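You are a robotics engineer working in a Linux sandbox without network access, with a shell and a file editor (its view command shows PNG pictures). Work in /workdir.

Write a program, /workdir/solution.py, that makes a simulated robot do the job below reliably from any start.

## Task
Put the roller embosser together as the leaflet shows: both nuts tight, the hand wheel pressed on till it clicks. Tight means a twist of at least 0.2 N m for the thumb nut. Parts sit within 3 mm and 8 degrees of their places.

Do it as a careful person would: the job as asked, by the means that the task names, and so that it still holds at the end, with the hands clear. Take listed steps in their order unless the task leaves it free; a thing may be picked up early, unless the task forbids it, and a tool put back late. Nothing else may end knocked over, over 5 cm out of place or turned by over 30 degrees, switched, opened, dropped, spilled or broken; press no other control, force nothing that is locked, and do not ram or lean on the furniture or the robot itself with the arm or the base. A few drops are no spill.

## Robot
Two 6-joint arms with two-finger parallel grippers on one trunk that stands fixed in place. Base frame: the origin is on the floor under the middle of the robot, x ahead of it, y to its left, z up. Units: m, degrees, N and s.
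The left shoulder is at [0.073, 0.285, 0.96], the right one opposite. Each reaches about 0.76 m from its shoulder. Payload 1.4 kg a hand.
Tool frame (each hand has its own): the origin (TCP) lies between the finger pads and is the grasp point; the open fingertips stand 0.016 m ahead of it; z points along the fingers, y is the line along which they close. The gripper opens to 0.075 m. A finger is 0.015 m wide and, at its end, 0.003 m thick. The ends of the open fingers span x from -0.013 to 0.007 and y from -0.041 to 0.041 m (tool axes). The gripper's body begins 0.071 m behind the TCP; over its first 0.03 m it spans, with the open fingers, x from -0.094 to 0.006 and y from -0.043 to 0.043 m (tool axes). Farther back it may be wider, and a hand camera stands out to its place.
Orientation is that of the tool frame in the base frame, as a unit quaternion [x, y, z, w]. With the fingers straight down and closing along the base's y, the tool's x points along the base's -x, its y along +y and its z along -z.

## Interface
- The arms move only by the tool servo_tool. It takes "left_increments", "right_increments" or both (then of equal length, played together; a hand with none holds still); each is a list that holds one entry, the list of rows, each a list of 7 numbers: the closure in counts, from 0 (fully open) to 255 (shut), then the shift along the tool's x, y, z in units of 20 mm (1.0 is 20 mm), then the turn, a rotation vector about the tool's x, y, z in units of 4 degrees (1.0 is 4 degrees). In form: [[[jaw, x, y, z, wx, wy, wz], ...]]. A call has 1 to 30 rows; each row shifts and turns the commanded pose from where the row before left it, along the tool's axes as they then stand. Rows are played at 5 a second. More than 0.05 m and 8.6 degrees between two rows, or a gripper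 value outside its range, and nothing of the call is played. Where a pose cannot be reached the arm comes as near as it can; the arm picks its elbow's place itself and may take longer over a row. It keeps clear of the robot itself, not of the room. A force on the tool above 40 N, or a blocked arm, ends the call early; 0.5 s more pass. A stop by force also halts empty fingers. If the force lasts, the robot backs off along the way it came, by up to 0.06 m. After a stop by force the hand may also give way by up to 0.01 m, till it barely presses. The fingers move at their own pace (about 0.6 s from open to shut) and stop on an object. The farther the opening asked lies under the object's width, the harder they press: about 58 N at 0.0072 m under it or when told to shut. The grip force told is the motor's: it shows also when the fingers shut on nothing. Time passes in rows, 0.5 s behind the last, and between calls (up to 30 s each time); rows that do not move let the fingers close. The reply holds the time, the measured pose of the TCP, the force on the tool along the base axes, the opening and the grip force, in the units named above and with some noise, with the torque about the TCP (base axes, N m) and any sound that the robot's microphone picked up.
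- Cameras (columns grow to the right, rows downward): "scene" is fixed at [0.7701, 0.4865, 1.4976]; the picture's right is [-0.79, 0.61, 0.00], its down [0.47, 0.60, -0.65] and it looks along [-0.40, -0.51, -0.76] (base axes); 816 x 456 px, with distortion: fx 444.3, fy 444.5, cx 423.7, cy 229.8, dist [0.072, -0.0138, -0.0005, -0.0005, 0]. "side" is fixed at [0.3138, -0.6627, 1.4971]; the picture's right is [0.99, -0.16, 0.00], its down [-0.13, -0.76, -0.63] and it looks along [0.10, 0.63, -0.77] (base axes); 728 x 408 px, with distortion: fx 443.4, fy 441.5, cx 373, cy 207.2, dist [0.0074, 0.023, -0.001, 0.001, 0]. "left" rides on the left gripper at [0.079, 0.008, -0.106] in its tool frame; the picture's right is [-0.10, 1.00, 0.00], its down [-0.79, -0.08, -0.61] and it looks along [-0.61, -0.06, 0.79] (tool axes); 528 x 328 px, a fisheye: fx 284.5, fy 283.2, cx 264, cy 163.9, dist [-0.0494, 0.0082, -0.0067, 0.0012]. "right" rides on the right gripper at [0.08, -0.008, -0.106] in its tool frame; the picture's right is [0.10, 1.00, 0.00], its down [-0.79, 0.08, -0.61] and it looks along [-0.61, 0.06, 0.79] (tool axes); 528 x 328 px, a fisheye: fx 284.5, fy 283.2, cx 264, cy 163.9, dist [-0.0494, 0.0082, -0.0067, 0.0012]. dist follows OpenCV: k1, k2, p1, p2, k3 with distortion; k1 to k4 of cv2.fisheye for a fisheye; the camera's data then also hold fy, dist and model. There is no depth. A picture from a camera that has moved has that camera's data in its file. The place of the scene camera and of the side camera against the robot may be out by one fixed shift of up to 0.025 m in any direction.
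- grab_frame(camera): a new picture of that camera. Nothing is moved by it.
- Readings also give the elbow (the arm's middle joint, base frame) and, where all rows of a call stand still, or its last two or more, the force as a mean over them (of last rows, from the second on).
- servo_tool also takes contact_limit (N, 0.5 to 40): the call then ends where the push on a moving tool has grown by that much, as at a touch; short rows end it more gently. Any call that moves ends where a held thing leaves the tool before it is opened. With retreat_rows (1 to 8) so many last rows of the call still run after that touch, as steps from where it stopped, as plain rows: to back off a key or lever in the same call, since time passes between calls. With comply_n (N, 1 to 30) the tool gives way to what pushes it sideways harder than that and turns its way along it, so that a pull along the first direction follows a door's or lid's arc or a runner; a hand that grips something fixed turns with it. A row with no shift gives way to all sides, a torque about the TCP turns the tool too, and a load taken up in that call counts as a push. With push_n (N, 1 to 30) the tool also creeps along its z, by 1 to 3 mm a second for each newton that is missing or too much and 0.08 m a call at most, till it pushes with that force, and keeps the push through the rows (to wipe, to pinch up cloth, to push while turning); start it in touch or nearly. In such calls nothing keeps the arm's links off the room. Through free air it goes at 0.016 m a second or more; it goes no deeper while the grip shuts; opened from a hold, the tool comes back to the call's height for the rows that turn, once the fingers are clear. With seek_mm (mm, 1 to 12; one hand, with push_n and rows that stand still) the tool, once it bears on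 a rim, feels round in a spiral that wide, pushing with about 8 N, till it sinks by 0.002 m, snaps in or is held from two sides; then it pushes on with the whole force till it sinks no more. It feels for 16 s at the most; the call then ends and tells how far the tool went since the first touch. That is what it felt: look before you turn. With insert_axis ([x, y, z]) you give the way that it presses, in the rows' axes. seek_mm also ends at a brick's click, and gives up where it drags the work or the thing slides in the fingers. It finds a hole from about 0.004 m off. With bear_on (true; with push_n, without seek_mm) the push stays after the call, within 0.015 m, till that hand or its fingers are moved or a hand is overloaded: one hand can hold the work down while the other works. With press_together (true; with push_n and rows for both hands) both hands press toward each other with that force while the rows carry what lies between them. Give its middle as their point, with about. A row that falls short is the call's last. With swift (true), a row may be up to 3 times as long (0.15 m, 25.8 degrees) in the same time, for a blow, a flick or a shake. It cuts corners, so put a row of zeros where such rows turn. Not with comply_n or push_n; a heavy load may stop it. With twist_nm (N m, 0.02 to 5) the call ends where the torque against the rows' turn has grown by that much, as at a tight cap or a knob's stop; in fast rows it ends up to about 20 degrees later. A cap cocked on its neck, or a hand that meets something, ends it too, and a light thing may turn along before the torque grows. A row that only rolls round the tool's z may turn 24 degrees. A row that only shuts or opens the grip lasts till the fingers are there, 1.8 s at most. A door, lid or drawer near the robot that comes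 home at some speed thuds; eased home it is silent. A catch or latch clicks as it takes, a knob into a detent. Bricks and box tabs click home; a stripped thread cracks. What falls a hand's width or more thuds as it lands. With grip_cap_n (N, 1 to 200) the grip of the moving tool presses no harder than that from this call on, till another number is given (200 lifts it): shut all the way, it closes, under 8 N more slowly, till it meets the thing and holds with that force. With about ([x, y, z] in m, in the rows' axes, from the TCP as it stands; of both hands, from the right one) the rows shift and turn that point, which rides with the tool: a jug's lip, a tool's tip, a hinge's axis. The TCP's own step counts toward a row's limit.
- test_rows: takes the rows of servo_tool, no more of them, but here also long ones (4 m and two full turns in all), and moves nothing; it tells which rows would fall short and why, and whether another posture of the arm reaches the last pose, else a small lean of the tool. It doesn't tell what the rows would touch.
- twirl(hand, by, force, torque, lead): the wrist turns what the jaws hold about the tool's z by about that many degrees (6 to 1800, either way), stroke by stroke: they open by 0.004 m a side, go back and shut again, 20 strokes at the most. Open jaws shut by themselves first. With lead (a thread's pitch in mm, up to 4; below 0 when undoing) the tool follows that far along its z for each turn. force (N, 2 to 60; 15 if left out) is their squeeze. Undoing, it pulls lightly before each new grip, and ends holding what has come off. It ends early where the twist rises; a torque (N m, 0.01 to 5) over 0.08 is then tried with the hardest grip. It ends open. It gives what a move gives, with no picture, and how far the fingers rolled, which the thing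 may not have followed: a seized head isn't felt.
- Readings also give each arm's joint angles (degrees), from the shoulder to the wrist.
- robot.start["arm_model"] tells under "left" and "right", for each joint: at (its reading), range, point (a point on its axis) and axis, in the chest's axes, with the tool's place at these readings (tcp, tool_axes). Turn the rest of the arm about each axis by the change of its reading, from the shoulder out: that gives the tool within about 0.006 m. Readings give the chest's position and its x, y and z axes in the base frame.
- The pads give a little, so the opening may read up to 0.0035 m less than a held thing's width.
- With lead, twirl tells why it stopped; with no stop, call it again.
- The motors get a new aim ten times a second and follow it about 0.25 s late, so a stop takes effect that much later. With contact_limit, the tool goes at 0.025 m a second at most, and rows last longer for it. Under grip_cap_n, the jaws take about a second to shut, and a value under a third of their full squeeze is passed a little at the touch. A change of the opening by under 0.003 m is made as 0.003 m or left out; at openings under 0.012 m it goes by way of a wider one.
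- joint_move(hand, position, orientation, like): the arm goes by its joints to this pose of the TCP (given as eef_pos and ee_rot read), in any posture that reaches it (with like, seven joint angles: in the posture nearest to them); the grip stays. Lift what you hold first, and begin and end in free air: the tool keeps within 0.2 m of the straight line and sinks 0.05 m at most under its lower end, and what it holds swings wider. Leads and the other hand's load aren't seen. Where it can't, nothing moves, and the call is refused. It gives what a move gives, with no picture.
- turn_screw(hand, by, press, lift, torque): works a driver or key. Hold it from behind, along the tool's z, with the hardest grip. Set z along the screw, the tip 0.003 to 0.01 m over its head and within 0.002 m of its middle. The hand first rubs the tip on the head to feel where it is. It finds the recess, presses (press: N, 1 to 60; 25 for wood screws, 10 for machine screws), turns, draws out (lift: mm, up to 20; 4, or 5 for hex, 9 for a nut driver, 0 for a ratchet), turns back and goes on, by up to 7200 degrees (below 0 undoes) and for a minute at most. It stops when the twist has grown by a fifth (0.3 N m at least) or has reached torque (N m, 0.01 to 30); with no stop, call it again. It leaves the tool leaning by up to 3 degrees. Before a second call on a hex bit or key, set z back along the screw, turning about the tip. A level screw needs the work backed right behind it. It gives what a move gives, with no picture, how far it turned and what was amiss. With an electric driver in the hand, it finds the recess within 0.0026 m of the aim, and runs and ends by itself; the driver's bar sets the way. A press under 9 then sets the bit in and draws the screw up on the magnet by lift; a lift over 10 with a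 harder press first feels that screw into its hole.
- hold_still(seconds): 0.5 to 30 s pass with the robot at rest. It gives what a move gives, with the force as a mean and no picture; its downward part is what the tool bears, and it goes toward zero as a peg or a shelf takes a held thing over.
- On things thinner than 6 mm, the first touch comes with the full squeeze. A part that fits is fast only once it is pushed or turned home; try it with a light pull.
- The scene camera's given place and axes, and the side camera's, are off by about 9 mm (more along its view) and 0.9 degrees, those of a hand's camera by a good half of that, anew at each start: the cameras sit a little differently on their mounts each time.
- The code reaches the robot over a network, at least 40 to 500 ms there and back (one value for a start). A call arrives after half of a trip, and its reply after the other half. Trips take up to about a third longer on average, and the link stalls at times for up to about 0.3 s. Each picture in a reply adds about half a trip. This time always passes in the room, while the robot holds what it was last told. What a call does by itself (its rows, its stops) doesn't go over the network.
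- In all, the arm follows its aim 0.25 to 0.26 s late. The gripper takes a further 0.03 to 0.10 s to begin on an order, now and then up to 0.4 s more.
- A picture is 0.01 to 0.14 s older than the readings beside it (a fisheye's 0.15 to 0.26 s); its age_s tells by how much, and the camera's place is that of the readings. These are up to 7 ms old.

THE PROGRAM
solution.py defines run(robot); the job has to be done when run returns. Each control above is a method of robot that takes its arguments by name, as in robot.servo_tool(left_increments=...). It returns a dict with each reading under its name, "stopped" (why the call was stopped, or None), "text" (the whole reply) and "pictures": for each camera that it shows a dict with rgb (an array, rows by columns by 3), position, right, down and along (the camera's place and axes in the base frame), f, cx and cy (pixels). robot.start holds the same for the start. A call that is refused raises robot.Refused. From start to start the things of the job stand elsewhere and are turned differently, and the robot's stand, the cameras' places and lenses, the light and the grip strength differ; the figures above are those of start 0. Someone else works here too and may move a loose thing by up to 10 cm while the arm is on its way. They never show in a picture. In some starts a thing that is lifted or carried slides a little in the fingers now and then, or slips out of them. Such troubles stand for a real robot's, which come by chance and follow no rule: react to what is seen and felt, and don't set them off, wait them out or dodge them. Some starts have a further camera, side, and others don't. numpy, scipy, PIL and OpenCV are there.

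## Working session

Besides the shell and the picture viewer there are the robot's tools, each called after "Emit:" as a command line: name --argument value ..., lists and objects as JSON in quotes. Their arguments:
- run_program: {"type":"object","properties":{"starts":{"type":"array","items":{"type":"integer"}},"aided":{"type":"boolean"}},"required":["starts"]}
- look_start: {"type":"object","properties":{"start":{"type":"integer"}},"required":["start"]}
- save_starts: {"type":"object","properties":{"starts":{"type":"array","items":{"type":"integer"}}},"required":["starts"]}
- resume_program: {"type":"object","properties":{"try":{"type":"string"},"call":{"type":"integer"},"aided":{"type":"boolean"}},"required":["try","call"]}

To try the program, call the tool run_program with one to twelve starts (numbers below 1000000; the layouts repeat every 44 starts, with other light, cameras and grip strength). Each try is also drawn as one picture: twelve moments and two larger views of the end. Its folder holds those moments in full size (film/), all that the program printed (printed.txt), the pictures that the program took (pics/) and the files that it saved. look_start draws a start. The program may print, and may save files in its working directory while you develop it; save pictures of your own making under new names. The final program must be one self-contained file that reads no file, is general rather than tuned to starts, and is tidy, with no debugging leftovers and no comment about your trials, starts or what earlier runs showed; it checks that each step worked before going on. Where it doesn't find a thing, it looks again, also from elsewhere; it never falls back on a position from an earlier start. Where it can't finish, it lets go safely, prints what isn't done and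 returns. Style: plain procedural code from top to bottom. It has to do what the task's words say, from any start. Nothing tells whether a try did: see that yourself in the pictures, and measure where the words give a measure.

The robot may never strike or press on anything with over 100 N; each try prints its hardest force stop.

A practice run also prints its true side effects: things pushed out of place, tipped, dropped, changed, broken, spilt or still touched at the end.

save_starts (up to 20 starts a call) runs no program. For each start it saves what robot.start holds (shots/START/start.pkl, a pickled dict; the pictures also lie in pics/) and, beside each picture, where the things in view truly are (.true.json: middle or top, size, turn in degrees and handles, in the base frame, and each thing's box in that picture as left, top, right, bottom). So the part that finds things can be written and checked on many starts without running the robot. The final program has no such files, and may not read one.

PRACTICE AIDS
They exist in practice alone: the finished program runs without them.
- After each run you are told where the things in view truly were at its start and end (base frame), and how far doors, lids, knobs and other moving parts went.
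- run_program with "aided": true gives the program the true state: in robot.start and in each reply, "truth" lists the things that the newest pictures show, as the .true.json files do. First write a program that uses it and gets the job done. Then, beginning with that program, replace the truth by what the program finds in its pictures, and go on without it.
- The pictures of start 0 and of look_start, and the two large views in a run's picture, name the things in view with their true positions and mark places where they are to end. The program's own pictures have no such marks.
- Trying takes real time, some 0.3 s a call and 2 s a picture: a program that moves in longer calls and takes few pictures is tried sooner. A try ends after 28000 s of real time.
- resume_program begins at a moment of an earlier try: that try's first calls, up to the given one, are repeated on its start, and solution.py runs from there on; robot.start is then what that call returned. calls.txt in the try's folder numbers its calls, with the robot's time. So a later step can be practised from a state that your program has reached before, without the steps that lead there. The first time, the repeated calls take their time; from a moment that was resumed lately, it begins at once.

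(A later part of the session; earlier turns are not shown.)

View /workdir/scratch/v.jpg

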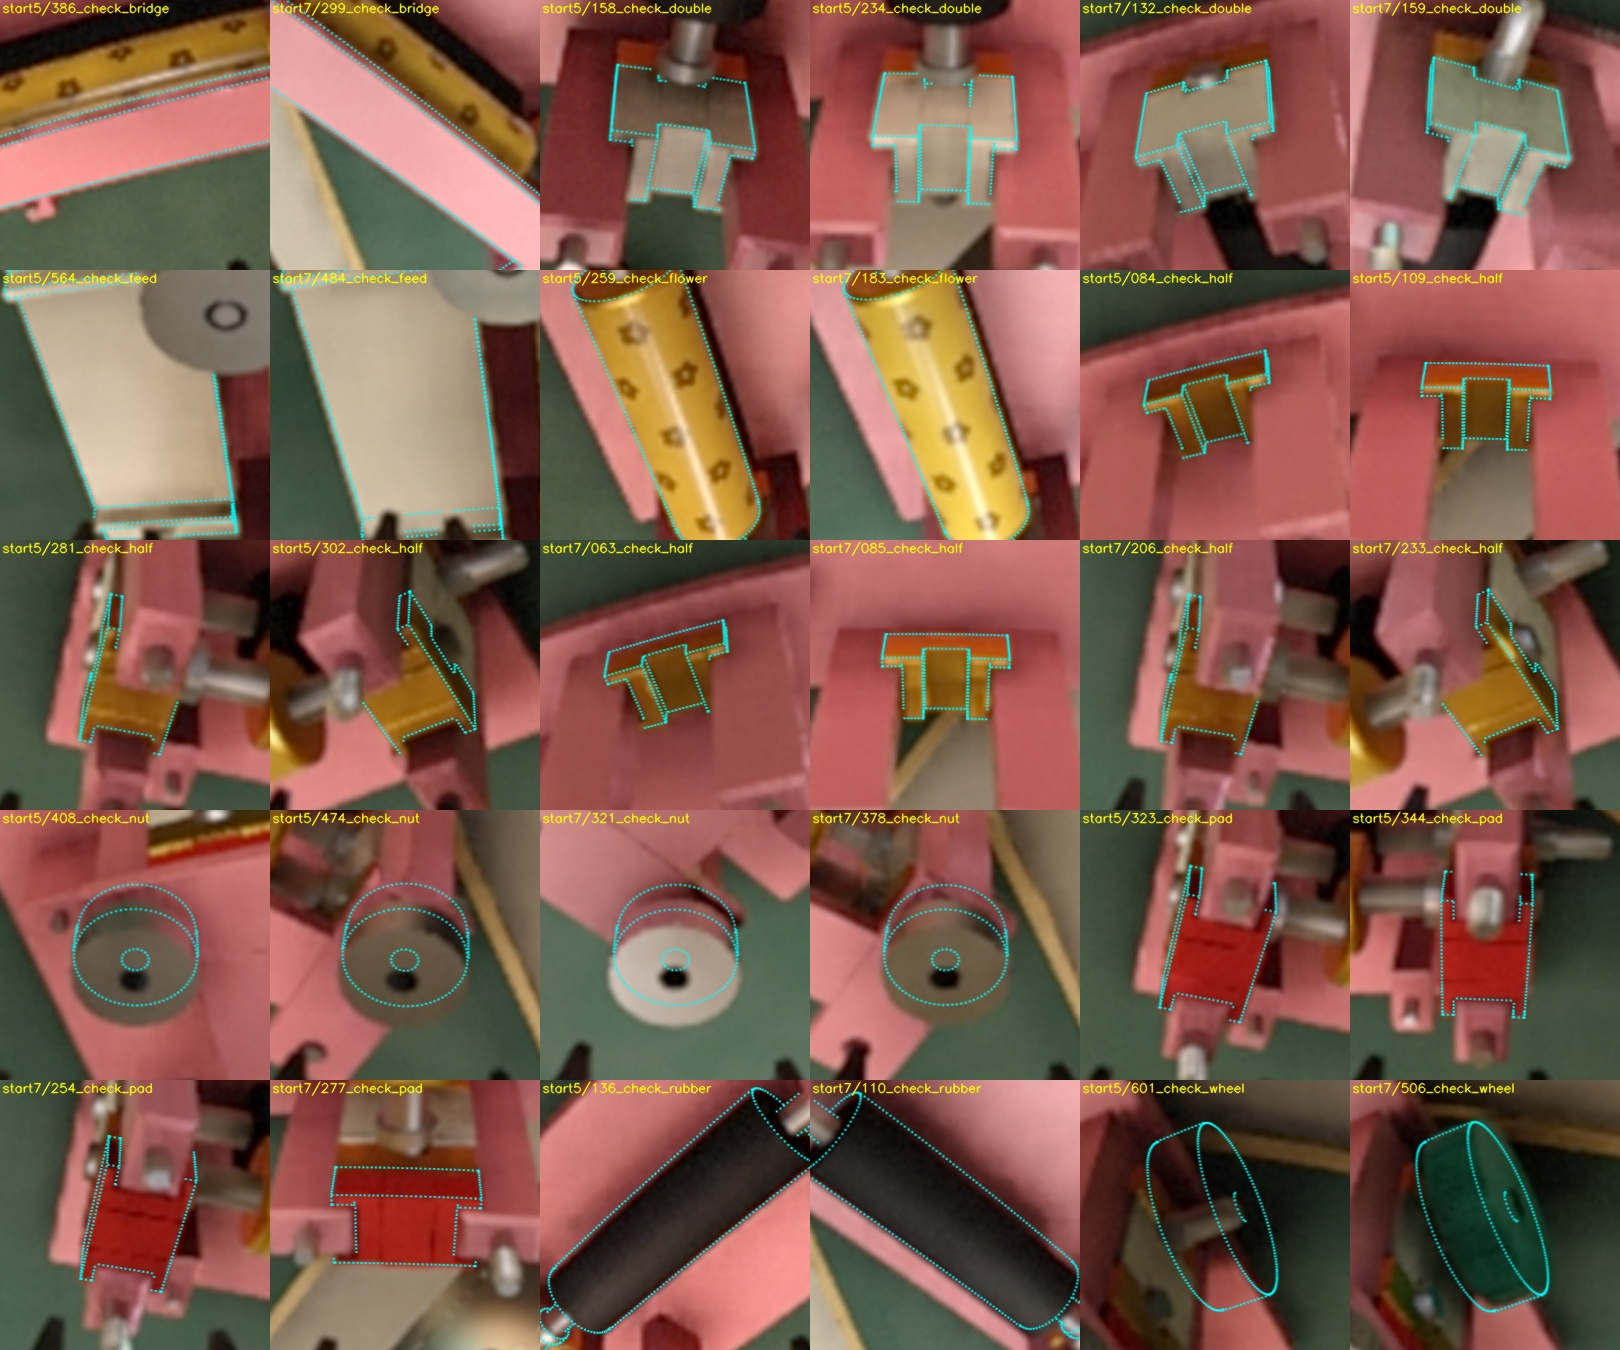

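```bash
cd /workdir && wc -l src/*.py tools/*.py && cat src/a_geom.py src/b_track.py src/c_arm.py src/d_parts.py
```

```text
   189 src/a_geom.py
   102 src/b_track.py
    93 src/c_arm.py
   103 src/d_parts.py
   188 src/e_fit.py
    93 src/f_find.py
   260 src/g_detect.py
   182 src/h_robot.py
   160 src/j_survey.py
   305 src/k_plan.py
   168 src/l_handle.py
   148 src/m_frame.py
   141 src/m_seat.py
    75 src/n_nuts.py
    35 src/o_wheel.py
    54 src/p_build.py
    30 tools/cam.py
     9 tools/crop.py
    35 tools/dev.py
    41 tools/dev2.py
    10 tools/ed.py
    91 tools/hooks.py
     5 tools/lib.py
    67 tools/live.py
    58 tools/off.py
    12 tools/sheet.py
    12 tools/truth.py
    22 tools/vw.py
  2688 total
import cv2
import numpy as np
from scipy.optimize import least_squares
from scipy.spatial import ConvexHull
from scipy.spatial.transform import Rotation

MM = 0.001
BEVEL = 0.8 * MM
X, Y, Z = np.eye(3)


# ---------------------------------------------------------------- poses (4 x 4 matrices)

def pose(rotation=None, position=(0, 0, 0)):
    result = np.eye(4)
    if rotation is not None:
        result[:3, :3] = rotation
    result[:3, 3] = position
    return result


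def shift(x=0.0, y=0.0, z=0.0):
    return pose(None, (x, y, z))


def spin(rotation_vector):
    return cv2.Rodrigues(np.asarray(rotation_vector, float))[0]


def turn(axis, degrees):
    return pose(spin(np.asarray(axis) * np.radians(degrees)))


def spin_of(rotation):
    return Rotation.from_matrix(rotation[:3, :3]).as_rotvec()


def inverse(a):
    return pose(a[:3, :3].T, -a[:3, :3].T @ a[:3, 3])


def apply(a, points):
    return np.asarray(points) @ a[:3, :3].T + a[:3, 3]


def unit(vectors):
    return vectors / np.maximum(np.linalg.norm(vectors, axis=-1, keepdims=True), 1e-12)


def nudged(a, step, pivot=None):
    """Pose a, shifted by step[:3] and turned by step[3:] about the pivot (its own origin by default)."""
    pivot = a[:3, 3] if pivot is None else pivot
    rotation = spin(step[3:6])
    return pose(rotation @ a[:3, :3], pivot + rotation @ (a[:3, 3] - pivot) + step[:3])


def gap(a, b, pivot=None):
    """The step that takes pose a to pose b, as nudged takes it."""
    pivot = a[:3, 3] if pivot is None else pivot
    change = b @ inverse(a)
    return np.r_[apply(change, pivot) - pivot, spin_of(change)]


def apart(a, b):
    """Distance (m) and angle (degrees) between two poses."""
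    step = gap(a, b)
    return np.linalg.norm(step[:3]), np.degrees(np.linalg.norm(step[3:]))


def angle_between(u, v):
    return np.degrees(np.arccos(np.clip(unit(u) @ unit(v), -1, 1)))


def heading(vector):
    return np.degrees(np.arctan2(vector[1], vector[0]))


def skew(v):
    return np.array([[0, -v[2], v[1]], [v[2], 0, -v[0]], [-v[1], v[0], 0.0]])


# ---------------------------------------------------------------- shapes made of boxes and rods

def hull_planes(corners):
    return np.unique(ConvexHull(corners).equations.round(7), axis=0)


def distance_to(pieces, points):
    """How far (at least) each point is from the nearest of the convex pieces; below 0 inside one."""
    return np.min([(points @ planes[:, :3].T + planes[:, 3]).max(-1) for planes in pieces], axis=0)


def blocked(pieces, points, eye, margin=-0.12 * MM, spared=0.0):
    """Which points have a convex piece, grown by the margin, between them and the eye and not just next to them."""
    found = np.zeros(len(points), bool)
    least = spared / np.linalg.norm(points - eye, axis=1)
    for planes in pieces:
        start = planes[:, :3] @ points.T + (planes[:, 3:] - margin)
        slope = (planes[:, :3] @ eye + planes[:, 3] - margin)[:, None] - start
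        slope[np.abs(slope) < 1e-12] = 1e-12
        where = -start / slope
        found |= np.maximum(np.where(slope < 0, where, 0).max(0), least) < np.where(slope > 0, where, 1).min(0)
    return found


def circle(axis, centre, radius, count):
    """Points on a circle round a coordinate axis, and their tangents."""
    u, v = np.eye(3)[(axis + 1) % 3], np.eye(3)[(axis + 2) % 3]
    angles = (np.arange(count)[:, None] + 0.5) * 2 * np.pi / count
    return centre + radius * (np.cos(angles) * u + np.sin(angles) * v), np.cos(angles) * v - np.sin(angles) * u


def spaced(low, high, step):
    count = max(1, int(round((high - low) / step)))
    return low + (np.arange(count) + 0.5) * (high - low) / count


def make_shape(boxes=(), rods=(), holes=(), step=1.0):
    """Boxes (x0, x1, y0, y1, z0, z1), rods (axis, start, length, radius), holes (axis, centre, radius), in mm."""
    boxes = [np.sort(np.reshape(box, (3, 2)) * MM, axis=1) for box in boxes]
    rods = [(axis, np.array(start) * MM, length * MM, radius * MM) for axis, start, length, radius in rods]
    step *= MM
    corners = [np.stack(np.meshgrid(*box), -1).reshape(-1, 3) for box in boxes]
    corners += [np.vstack([circle(axis, start + end * np.eye(3)[axis], radius, 16 + int(radius / MM))[0] for end in (0, length)])
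                for axis, start, length, radius in rods]
    pieces = [hull_planes(c) for c in corners]
    points, tangents, asides, skin, normals = [], [], [], [], []
    for box in boxes:
        for axis in range(3):
            u, v = (axis + 1) % 3, (axis + 2) % 3
            for a in box[u]:
                for b in box[v]:
                    line = np.zeros((len(spaced(*box[axis], step)), 3))
                    line[:, axis], line[:, u], line[:, v] = spaced(*box[axis], step), a, b
                    points.append(line)
                    tangents.append(np.eye(3)[[axis] * len(line)])
                    asides.append(np.eye(3)[[u] * len(line)])
            for side, outward in zip(box[axis], (-1, 1)):
                grid = np.stack(np.meshgrid(spaced(*box[u], 2 * step), spaced(*box[v], 2 * step)), -1).reshape(-1, 2)
                face = np.full((len(grid), 3), side)
                face[:, [u, v]] = grid
                skin.append(face)
                normals.append(outward * np.eye(3)[[axis] * len(face)])
    for axis, start, length, radius in rods:
        along = np.eye(3)[axis]
        for end, outward in ((0, -1), (length, 1)):
            ring, tangent = circle(axis, start + end * along, radius, max(12, int(6.3 * radius / step)))
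            points.append(ring)
            tangents.append(tangent)
            asides.append(np.tile(along, (len(ring), 1)))
            for share in (0.5, 0.8):
                skin.append(circle(axis, start + end * along, share * radius, max(6, int(2 * radius / step)))[0])
                normals.append(np.tile(outward * along, (len(skin[-1]), 1)))
        for place in spaced(0, length, 2 * step):
            ring, tangent = circle(axis, start + place * along, radius, max(8, int(3 * radius / step)))
            skin.append(ring)
            normals.append(np.cross(tangent, along))
    points, tangents, asides = np.vstack(points), np.vstack(tangents), np.vstack(asides)
    across = np.cross(tangents, asides)
    quarters = np.array([a * asides + b * across for a in (-1, 1) for b in (-1, 1)])
    filled = np.array([distance_to(pieces, points + 0.25 * MM * quarter) < 0 for quarter in quarters])
    outward = -(quarters * filled[:, :, None]).sum(0) * (filled.sum(0) == 1)[:, None]
    points, tangents, outward = [values[filled.sum(0) % 2 == 1] for values in (points, tangents, outward)]
    for axis, centre, radius in holes:
        ring, tangent = circle(axis, np.array(centre) * MM, radius * MM, 20)
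        points, tangents, outward = np.vstack([points, ring]), np.vstack([tangents, tangent]), np.vstack([outward, 0 * ring])
    skin, normals = np.vstack(skin), np.vstack(normals)
    bare = distance_to(pieces, skin + 0.3 * MM * normals) > 0
    return {"pieces": pieces, "points": points, "tangents": tangents, "outward": outward, "rods": rods, "step": step,
            "corners": np.vstack(corners), "radius": np.linalg.norm(np.vstack(corners), axis=1).max(), "skin": skin[bare], "normals": normals[bare]}


def outline(shape, eye):
    """Points and tangents on those edges of a shape that are seen from the eye (all in the shape's frame)."""
    points, tangents = [shape["points"]], [shape["tangents"]]
    for axis, start, length, radius in shape["rods"]:
        along = np.eye(3)[axis]
        toward = (eye - start) * (1 - along)
        sine = min(radius / max(np.linalg.norm(toward), 1e-9), 1.0)
        for side in (-1, 1):
            offset = radius * (sine * unit(toward) + side * np.sqrt(1 - sine ** 2) * np.cross(along, unit(toward)))
            points.append(start + offset + spaced(0, length, shape["step"])[:, None] * along)
            tangents.append(np.tile(along, (len(points[-1]), 1)))
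    points, tangents = np.vstack(points), np.vstack(tangents)
    seen = ~blocked(shape["pieces"], points, eye)
    sideways = unit(np.cross(shape["tangents"], eye - shape["points"]))
    reach = (sideways * shape["outward"]).sum(1, keepdims=True)
    points[:len(reach)] -= BEVEL * sideways * np.sign(reach) * np.maximum(np.abs(reach) - 1, 0.29 * np.abs(reach))
    return points[seen], tangents[seen]


# ---------------------------------------------------------------- pictures

def project(lens, points, with_slope=False):
    """Pixels of points given in the frame of a fisheye camera, and optionally d(pixel) / d(point)."""
    x, y, z = points[:, 0], points[:, 1], points[:, 2]
    radius = np.maximum(np.hypot(x, y), 1e-9)
    angle = np.minimum(np.arctan2(radius, z), 1.35)
    k = lens["dist"]
    a2 = angle ** 2
    scale = angle * (1 + a2 * (k[0] + a2 * (k[1] + a2 * (k[2] + a2 * k[3])))) / radius
    focal = np.array([lens["f"], lens["fy"]])
    pixels = points[:, :2] * scale[:, None] * focal + [lens["cx"], lens["cy"]]
    if not with_slope:
        return pixels
    growth = (1 + a2 * (3 * k[0] + a2 * (5 * k[1] + a2 * (7 * k[2] + a2 * 9 * k[3])))) / (radius ** 2 + z ** 2)
    outward = points[:, :2] / radius[:, None]
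    slope = np.zeros((len(points), 2, 3))
    slope[:, :, :2] = scale[:, None, None] * np.eye(2) + (growth * z - scale)[:, None, None] * outward[:, :, None] * outward[:, None, :]
    slope[:, :, 2] = -(growth * radius)[:, None] * outward
    return pixels, slope * focal[:, None]


def sight_lines(lens, pixels):
    """Unit directions, in the camera's frame, of the given pixels."""
    flat = (np.reshape(pixels, (-1, 2)) - [lens["cx"], lens["cy"]]) / [lens["f"], lens["fy"]]
    bent = np.maximum(np.linalg.norm(flat, axis=1), 1e-9)
    angles = np.linspace(0, 1.35, 300)
    table = angles * np.polyval(np.r_[lens["dist"][3::-1], 1], angles ** 2)
    angle = np.interp(bent, table, angles)
    return np.c_[flat * (np.sin(angle) / bent)[:, None], np.cos(angle)]


def sample(image, pixels):
    """The image's values at an array of (column, row) places."""
    flat = np.reshape(pixels, (-1, 2)).astype(np.float32)
    padded = np.resize(flat, ((len(flat) // 1024 + 1) * 1024, 2)).reshape(-1, 1024, 2)
    values = cv2.remap(image, padded, None, cv2.INTER_LINEAR, borderMode=cv2.BORDER_REPLICATE)
    return values.reshape((-1,) + image.shape[2:])[:len(flat)].reshape(pixels.shape[:-1] + image.shape[2:])


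def in_picture(view, pixels, border=3):
    rows, columns = view["rgb"].shape[:2]
    return (pixels > border).all(-1) & (pixels < [columns - 1 - border, rows - 1 - border]).all(-1)


def edge_images(rgb):
    """A picture's colour gradients, and the gain that brings their grain to the size 1."""
    light = rgb.astype(np.float32) / 255
    smooth = cv2.GaussianBlur(light ** 1.35, (0, 0), 0.7)
    gradients = np.dstack([cv2.Scharr(smooth, -1, 1, 0), cv2.Scharr(smooth, -1, 0, 1)])
    gain = (cv2.GaussianBlur(light.max(2), (0, 0), 1.5) + 0.05) ** -0.85
    grain = max(np.median((np.linalg.norm(gradients, axis=2) * gain)[light.max(2) >= min(0.15, light.max())]), 0.2)
    return {"gradients": (gradients * 2000).astype(np.int16), "gain": gain / grain / 2000, "lines": None}


def given_pose(picture):
    axes = np.array([picture["right"], picture["down"], picture["along"]]).T
    return pose(Rotation.from_matrix(axes).as_matrix(), picture["position"])


def line_field(view, blur):
    """For each pixel, the doubled direction of the edge there, as long as the edge is clear (0 to 1)."""
    if view["lines"] is None:
        scaled = view["gradients"] * view["gain"][:, :, None]
        dx, dy = scaled[:, :, :3], scaled[:, :, 3:]
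        xx, yy, xy = (dx * dx).sum(2), (dy * dy).sum(2), (dx * dy).sum(2)
        view["lines"] = np.dstack([xx - yy, 2 * xy]) / (xx + yy + 12)[:, :, None]
    return cv2.GaussianBlur(view["lines"], (0, 0), blur)


def drawn_edges(view, in_camera, points, tangents, step):
    """Edge points as a view shows them: places in the camera's frame, pixels, normals and lengths in pixels."""
    points, tangents = apply(in_camera, points), tangents @ in_camera[:3, :3].T
    pixels, slope = project(view["lens"], points, True)
    along = np.einsum("nij,nj->ni", slope, tangents)
    length = np.linalg.norm(along, axis=1)
    keep = in_picture(view, pixels) & (length * np.linalg.norm(points, axis=1) > 0.15 * view["lens"]["f"]) & (points[:, 2] > 0.01)
    normals = unit(along[keep][:, ::-1] * [1, -1])
    return {"points": points[keep], "pixels": pixels[keep], "normals": normals, "length": np.minimum(length[keep] * step, 4.0),
            "drift": slope[keep], "slope": np.einsum("ni,nij->nj", normals, slope[keep])}


def match_edges(view, edges, reach):
    """For each edge point, how far along its normal the picture's edge lies (pixels), and how sure that is."""
    offsets = np.arange(-reach - 1, reach + 1.01, 0.5)
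    normals = edges["normals"][:, None, :]
    places = edges["pixels"][:, None, :] + offsets[:, None] * normals
    aside = 0.6 * normals[..., ::-1] * [1, -1]
    gradients = sample(view["gradients"], places + aside) / np.float32(2) + sample(view["gradients"], places - aside) / np.float32(2)
    dx, dy = gradients[..., :3], gradients[..., 3:]
    nx, ny = normals[..., :1].astype(np.float32), normals[..., 1:].astype(np.float32)
    across, along = np.linalg.norm(dx * nx + dy * ny, axis=2), np.linalg.norm(dx * ny - dy * nx, axis=2)
    left, middle, right = across[:, :-2], across[:, 1:-1], across[:, 2:]
    strength = middle * sample(view["gain"], places[:, 1:-1])
    peak = (middle >= left) & (middle > right) & (middle > 1.8 * along[:, 1:-1]) & (strength > 1.3)
    sure = peak * strength ** 2 / (strength ** 2 + 16)
    best = np.argmax(sure * np.exp(-0.5 * (offsets[1:-1] / (0.6 * reach)) ** 2), axis=1)
    pick = np.arange(len(best)), best
    bend = np.minimum(left[pick] - 2 * middle[pick] + right[pick], -1e-6)
    return offsets[1:-1][best] + np.clip(0.25 * (left[pick] - right[pick]) / bend, -0.3, 0.3), sure[pick]


# ---------------------------------------------------------------- the arms' kinematics

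DOWN = np.diag([-1.0, 1.0, -1.0])
SHOULDER_OUT, UPPER_ARM, WRIST = 0.020, 0.264, 0.074
FOREARM, FOREARM_KINK = np.hypot(0.245, 0.060), np.arctan2(0.060, 0.245)
HAND = np.array([0.044, 0.0, 0.1663])
# Joints: swing, shoulder, elbow, wrist pitch, wrist yaw, roll.
JOINT_LOW = np.radians([-110, -40, 36, -84, -80, -114])
JOINT_HIGH = np.radians([110, 110, 168, 84, 80, 114])
# An arm's error: offsets of the six joints, sag of shoulder, elbow and wrist, shift and tilt of its base.
USUAL_ERROR = np.r_[np.zeros(6), np.radians([0.5, 0, 1.2]), np.zeros(3), np.radians([0, -0.8])]
ERROR_SPREAD = np.r_[np.radians([0.6, 0.7, 0.8, 3.5, 2, 3, 0.5, 1.2, 0.8]), 0.03, 0.01, 0.01, np.radians([0.3, 0.5])]


def tool_at(arm, joints):
    """Tool poses for joint angles (one set or an array of sets)."""
    swing, shoulder, elbow, pitch, yaw, roll = np.moveaxis(np.asarray(joints, float), -1, 0)
    fore, link = shoulder + elbow - FOREARM_KINK, shoulder + elbow + pitch
    out = SHOULDER_OUT + UPPER_ARM * np.sin(shoulder) + FOREARM * np.sin(fore) + WRIST * np.sin(link)
    up = UPPER_ARM * np.cos(shoulder) + FOREARM * np.cos(fore) + WRIST * np.cos(link)
    rotation = (Rotation.from_euler("ZYX", np.stack([swing, link - np.pi, yaw], -1))
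                * Rotation.from_rotvec(-roll[..., None] * Z)).as_matrix() @ DOWN
    tools = np.zeros(np.shape(swing) + (4, 4))
    tools[..., :3, :3], tools[..., 3, 3] = rotation, 1
    tools[..., :3, 3] = arm["shoulder"] + np.stack([out * np.cos(swing), out * np.sin(swing), up], -1) + rotation @ HAND
    return tools


def joints_at(arm, tools):
    """Joint angles for tool poses; for a pose beyond the reach the elbow's angle goes on falling."""
    rotation = tools[..., :3, :3] @ DOWN
    x, y, up = np.moveaxis(tools[..., :3, 3] - tools[..., :3, :3] @ HAND - arm["shoulder"], -1, 0)
    swing = np.arctan2(y, x)
    cosine, sine = np.cos(swing)[..., None], np.sin(swing)[..., None]
    ahead = cosine * rotation[..., 0, :] + sine * rotation[..., 1, :]
    aside = cosine * rotation[..., 1, :] - sine * rotation[..., 0, :]
    link = np.pi + np.arctan2(ahead[..., 2], rotation[..., 2, 2])
    out, up = np.hypot(x, y) - SHOULDER_OUT - WRIST * np.sin(link), up - WRIST * np.cos(link)
    stretch = (out ** 2 + up ** 2 - UPPER_ARM ** 2 - FOREARM ** 2) / (2 * UPPER_ARM * FOREARM)
    bend = np.arccos(np.clip(stretch, -1, 1))
    shoulder = np.arctan2(out, up) - np.arctan2(FOREARM * np.sin(bend), UPPER_ARM + FOREARM * np.cos(bend))
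    elbow = bend + FOREARM_KINK
    return np.stack([swing, shoulder, elbow - 3 * np.maximum(stretch - 1, 0), link - shoulder - elbow,
                     -np.arcsin(np.clip(aside[..., 2], -1, 1)), -np.arctan2(aside[..., 0], aside[..., 1])], -1)


def joint_errors(error, joints):
    """What the readings of the joints miss: a fixed offset each, and sag under the arm's weight."""
    upper, fore, link = np.moveaxis(np.sin(np.cumsum(joints[..., 1:4], -1) - [0, FOREARM_KINK, 0]), -1, 0)
    sag = np.stack([upper + 0.6 * fore + 0.4 * link - 0.9, fore + 0.6 * link - 0.9, link - 0.3], -1) * error[6:9]
    return error[:6] + sag @ np.eye(6)[1:4]


def base_error(arm, error):
    return nudged(np.eye(4), np.r_[error[9:14], 0], arm["shoulder"])


def true_tool(arm, read, error=None):
    """Where the tool is when it reads so."""
    error = arm["error"] if error is None else error
    joints = joints_at(arm, read)
    return base_error(arm, error) @ tool_at(arm, joints + joint_errors(error, joints))


def read_joints(arm, tools):
    """The joint readings at which the tool truly has these poses."""
    joints = joints_at(arm, inverse(base_error(arm, arm["error"])) @ tools)
    return joints - joint_errors(arm["error"], joints - arm["error"][:6])


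def joint_room(arm, tools):
    """How far (degrees) the joint nearest to its end is from it, both as read and in truth."""
    both = np.stack([read_joints(arm, tools), joints_at(arm, tools)])
    return np.degrees(np.minimum(both - JOINT_LOW, JOINT_HIGH - both).min((0, -1)))


def tip_error(arm, error):
    read = tool_at(arm, np.radians([-120 * arm["shoulder"][1] / 3, 25, 90, 60, 0, 0]))
    return (true_tool(arm, read, error) - read)[:3, 3]


def usual_error(arm, wrist_offsets=(0, 0, 0)):
    error = USUAL_ERROR + np.r_[0, 0, 0, wrist_offsets, np.zeros(8)]
    error[9:12] = -tip_error(arm, error)
    return error


def first_error_weights(arm):
    """The errors are small, and they nearly cancel at the fingertips in the middle of the work space."""
    slopes = np.transpose([tip_error(arm, step) for step in np.eye(14) * 1e-4]) * 1e4
    return np.diag(ERROR_SPREAD ** -2.0) + slopes.T @ slopes / (4 * MM) ** 2


# ---------------------------------------------------------------- the parts of the kit and the gripper (mm)

AXIS_Y, SLOT_X, STUD_Y = 17.5, 80.0, 21.0
BASE_TOP, SILL, POST_TOP, STUD_TOP, PIN_TOP = 12.3, 24.0, 95.0, 111.4, 104.0
FEED_X, FEED_Y, FEED_TOP, FEED_PIN_TOP = 58.0, -34.5, 48.0, 56.5
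ROLLERS, COLLAR = ("rubber", "flower"), 7 * MM
MAT_HALF, MAT_RIM, MAT_THICKNESS = np.array([150.0, 380.0]), 6.0, 9.0


def frame_shape():
    """The origin is under the middle of the base; x runs toward the hand wheel, y away from the feed plate."""
    boxes, rods = [(-94, 94, -62, 62.5, 0, BASE_TOP)], []
    for s in (-1, 1):
        boxes.append((s * 73.8, s * 86.2, AXIS_Y - 11.3, AXIS_Y + 11.3, BASE_TOP, SILL))
        boxes.append((s * 52, s * 64, FEED_Y - 11.8, FEED_Y + 11.8, BASE_TOP, FEED_TOP))
        rods.append((2, (s * FEED_X, FEED_Y, FEED_TOP), FEED_PIN_TOP - FEED_TOP, 1.9))
        for t in (-1, 1):
            boxes.append((s * 73.8, s * 86.2, AXIS_Y + t * 11.3, AXIS_Y + t * 30.1, BASE_TOP, POST_TOP))
            top, radius = (STUD_TOP, 2.8) if s == t else (PIN_TOP, 2.2)
            rods.append((2, (s * SLOT_X, AXIS_Y + t * STUD_Y, POST_TOP), top - POST_TOP, radius))
    return make_shape(boxes, rods, step=2)


def slider_shape(height, upper_groove, lower_groove):
    boxes = [(-9.5, 9.5, -5.5, 5.5, lower_groove - height / 2, height / 2 - upper_groove)]
    for t in (-1, 1):
        boxes.append((-9.5, 9.5, t * 5.5, t * 11, -height / 2, height / 2))
        boxes += [(s * 6.5, s * 9.5, t * 11, t * 16, -height / 2, height / 2) for s in (-1, 1)]
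    return make_shape(boxes)


def roller_shape(with_stub):
    rods = [(0, (-92, 0, 0), 189 if with_stub else 184, 4.9), (0, (-49.5, 0, 0), 99, 15),
            (0, (-70, 0, 0), 4.5, 7), (0, (65.5, 0, 0), 4.5, 7)]
    return make_shape([], rods + [(0, (97, 0, 0), 14, 3.8)] * with_stub, step=1.5)


SHAPES = {
    "frame": frame_shape(),
    "half": slider_shape(14, 5, 0),
    "double": slider_shape(30, 5, 5),
    "pad": slider_shape(12, 0, 0),
    "rubber": roller_shape(True),
    "flower": roller_shape(False),
    "bridge": make_shape([(-68, 68, -12, 12, -3, 3), (68, 92, -30, 30, -3, 3), (-68, -92, -30, 30, -3, 3)], [],
                         [(2, (s * SLOT_X, t * STUD_Y, z), 3.2) for s in (-1, 1) for t in (-1, 1) for z in (-3, 3)], 1.5),
    "feed": make_shape([(-66, 66, -22, 22, -5.5, -1.5), (47, 50, -22, 22, -1.5, 5.5), (-47, -50, -22, 22, -1.5, 5.5)], [],
                       [(2, (s * FEED_X, 0, z), 2.7) for s in (-1, 1) for z in (-5.5, -1.5)], 1.5),
    "nut": make_shape([], [(2, (0, 0, -5), 10, 13)], [(2, (0, 0, z), 2.8) for z in (-5, 5)]),
    "wheel": make_shape([], [(0, (-7, 0, 0), 14, 24)], [(0, (x, 0, 0), 4) for x in (-7, 7)]),
    "mat": make_shape([np.r_[np.outer(MAT_HALF - MAT_RIM, (-1, 1)).ravel(), -0.6, 0]], step=5),
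    "ground": make_shape([(-900, 900, -900, 900, -99, -MAT_THICKNESS), np.r_[np.outer(MAT_HALF, (-1, 1)).ravel(), -99, 0]], step=300),
    "rests": make_shape([(50, 112, y - 5, y + 5, 0, 8) for y in (180, 320)] + [(84, 128, y - 5, y + 5, 0, 8) for y in (-320, -220)]
                        + [(x - 3, x + 3, 215, 285, 0, 5) for x in (-111, -77, -32, 2)]
                        + [(x - 3, x + 3, -205, -175, 0, 8) for x in (6, 46)], step=3),
    "stand": make_shape([(-100, 163, -450, 450, 835, 863)], step=12),
    "leaflet": make_shape([(0, 310, -380, 140, -100, 0)], step=15),
}
LEAFLET_ON_MAT = shift(168 * MM, 0, -MAT_THICKNESS * MM) @ turn(Y, -63)
COUNTS = {"frame": 1, "bridge": 1, "rubber": 1, "flower": 1, "feed": 1, "wheel": 1, "pad": 2, "half": 4, "double": 2, "nut": 2}

# Cross sections of a finger: z, the x of its back edge, its thickness. Its front lies at x = 6.
FINGER = np.array([(16, -4.7, 2.6), (8, -13.2, 4.2), (-12, -29.8, 8.0), (-26, -45, 14.0), (-42, -94, 20.7), (-57, -94, 23)])
FINGER_CORNERS = [np.array([(x, y, z) for z, back, thickness in pair for x in (6, back) for y in (0, thickness)]) * MM
                  for pair in (FINGER[[0, 1, 2]], FINGER[[2, 3]], FINGER[[3, 4, 5]])]
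FINGER_PIECES = [hull_planes(corners) for corners in FINGER_CORNERS]
GRIPPER_BODY = make_shape([(-96, 8, -48, 48, -100, -56), (-74, -14, -30, 30, -200, -100),
                           (-14, 70, -12, 12, -114, -100), (66, 98, -22, 22, -124, -92)], step=20)


def finger_ridges():
    """Points along the four long edges of a finger and across its tip."""
    z = np.r_[16:-12:-2, -12:-58:-3]
    back, thickness = [np.interp(-z, -FINGER[:, 0], FINGER[:, k]) for k in (1, 2)]
    ridges = [np.c_[x, y, z] for x in (np.full(len(z), 6), back) for y in (np.zeros(len(z)), thickness)]
    return np.vstack(ridges + [[(x, y, 16) for x in (-2, 0.6, 3.3) for y in (0, 2.6)]]) * MM


FINGER_RIDGES = finger_ridges()


def gripper_shape(opening):
    """Convex pieces and edge points of the gripper in the tool's frame."""
    moved = [planes - np.outer(planes[:, 1], (0, 0, 0, opening / 2)) for planes in FINGER_PIECES]
    points = FINGER_RIDGES + opening / 2 * Y
    return {"pieces": moved + [planes * (1, -1, 1, 1) for planes in moved] + GRIPPER_BODY["pieces"],
            "points": np.vstack([points, points * (1, -1, 1), GRIPPER_BODY["points"], GRIPPER_BODY["corners"]])}


def finger_edges(opening):
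    """Points and tangents on the outline that the fingers show to their own camera."""
    outer = np.array([(6, 0, 16), (6, 2.6, 16), (6, 8.0, -12), (6, 19.8, -40)])
    inner = np.array([(-4.7, 0, 16), (-13.2, 0, 8), (-26.5, 0.4, -8), (-36, 0.9, -20)])
    points, tangents = [], []
    for line in (outer, inner) if opening > 0.03 else (outer,):
        for a, b in zip(line[:-1], line[1:]):
            places = spaced(0, np.linalg.norm(b - a), 0.8)
            points.append((a + places[:, None] * unit(b - a)) * MM + opening / 2 * Y)
            tangents.append(np.tile(unit(b - a), (len(places), 1)))
    points, tangents = np.vstack(points), np.vstack(tangents)
    return np.vstack([points, points * (1, -1, 1)]), np.vstack([tangents, tangents * (1, -1, 1)])
```

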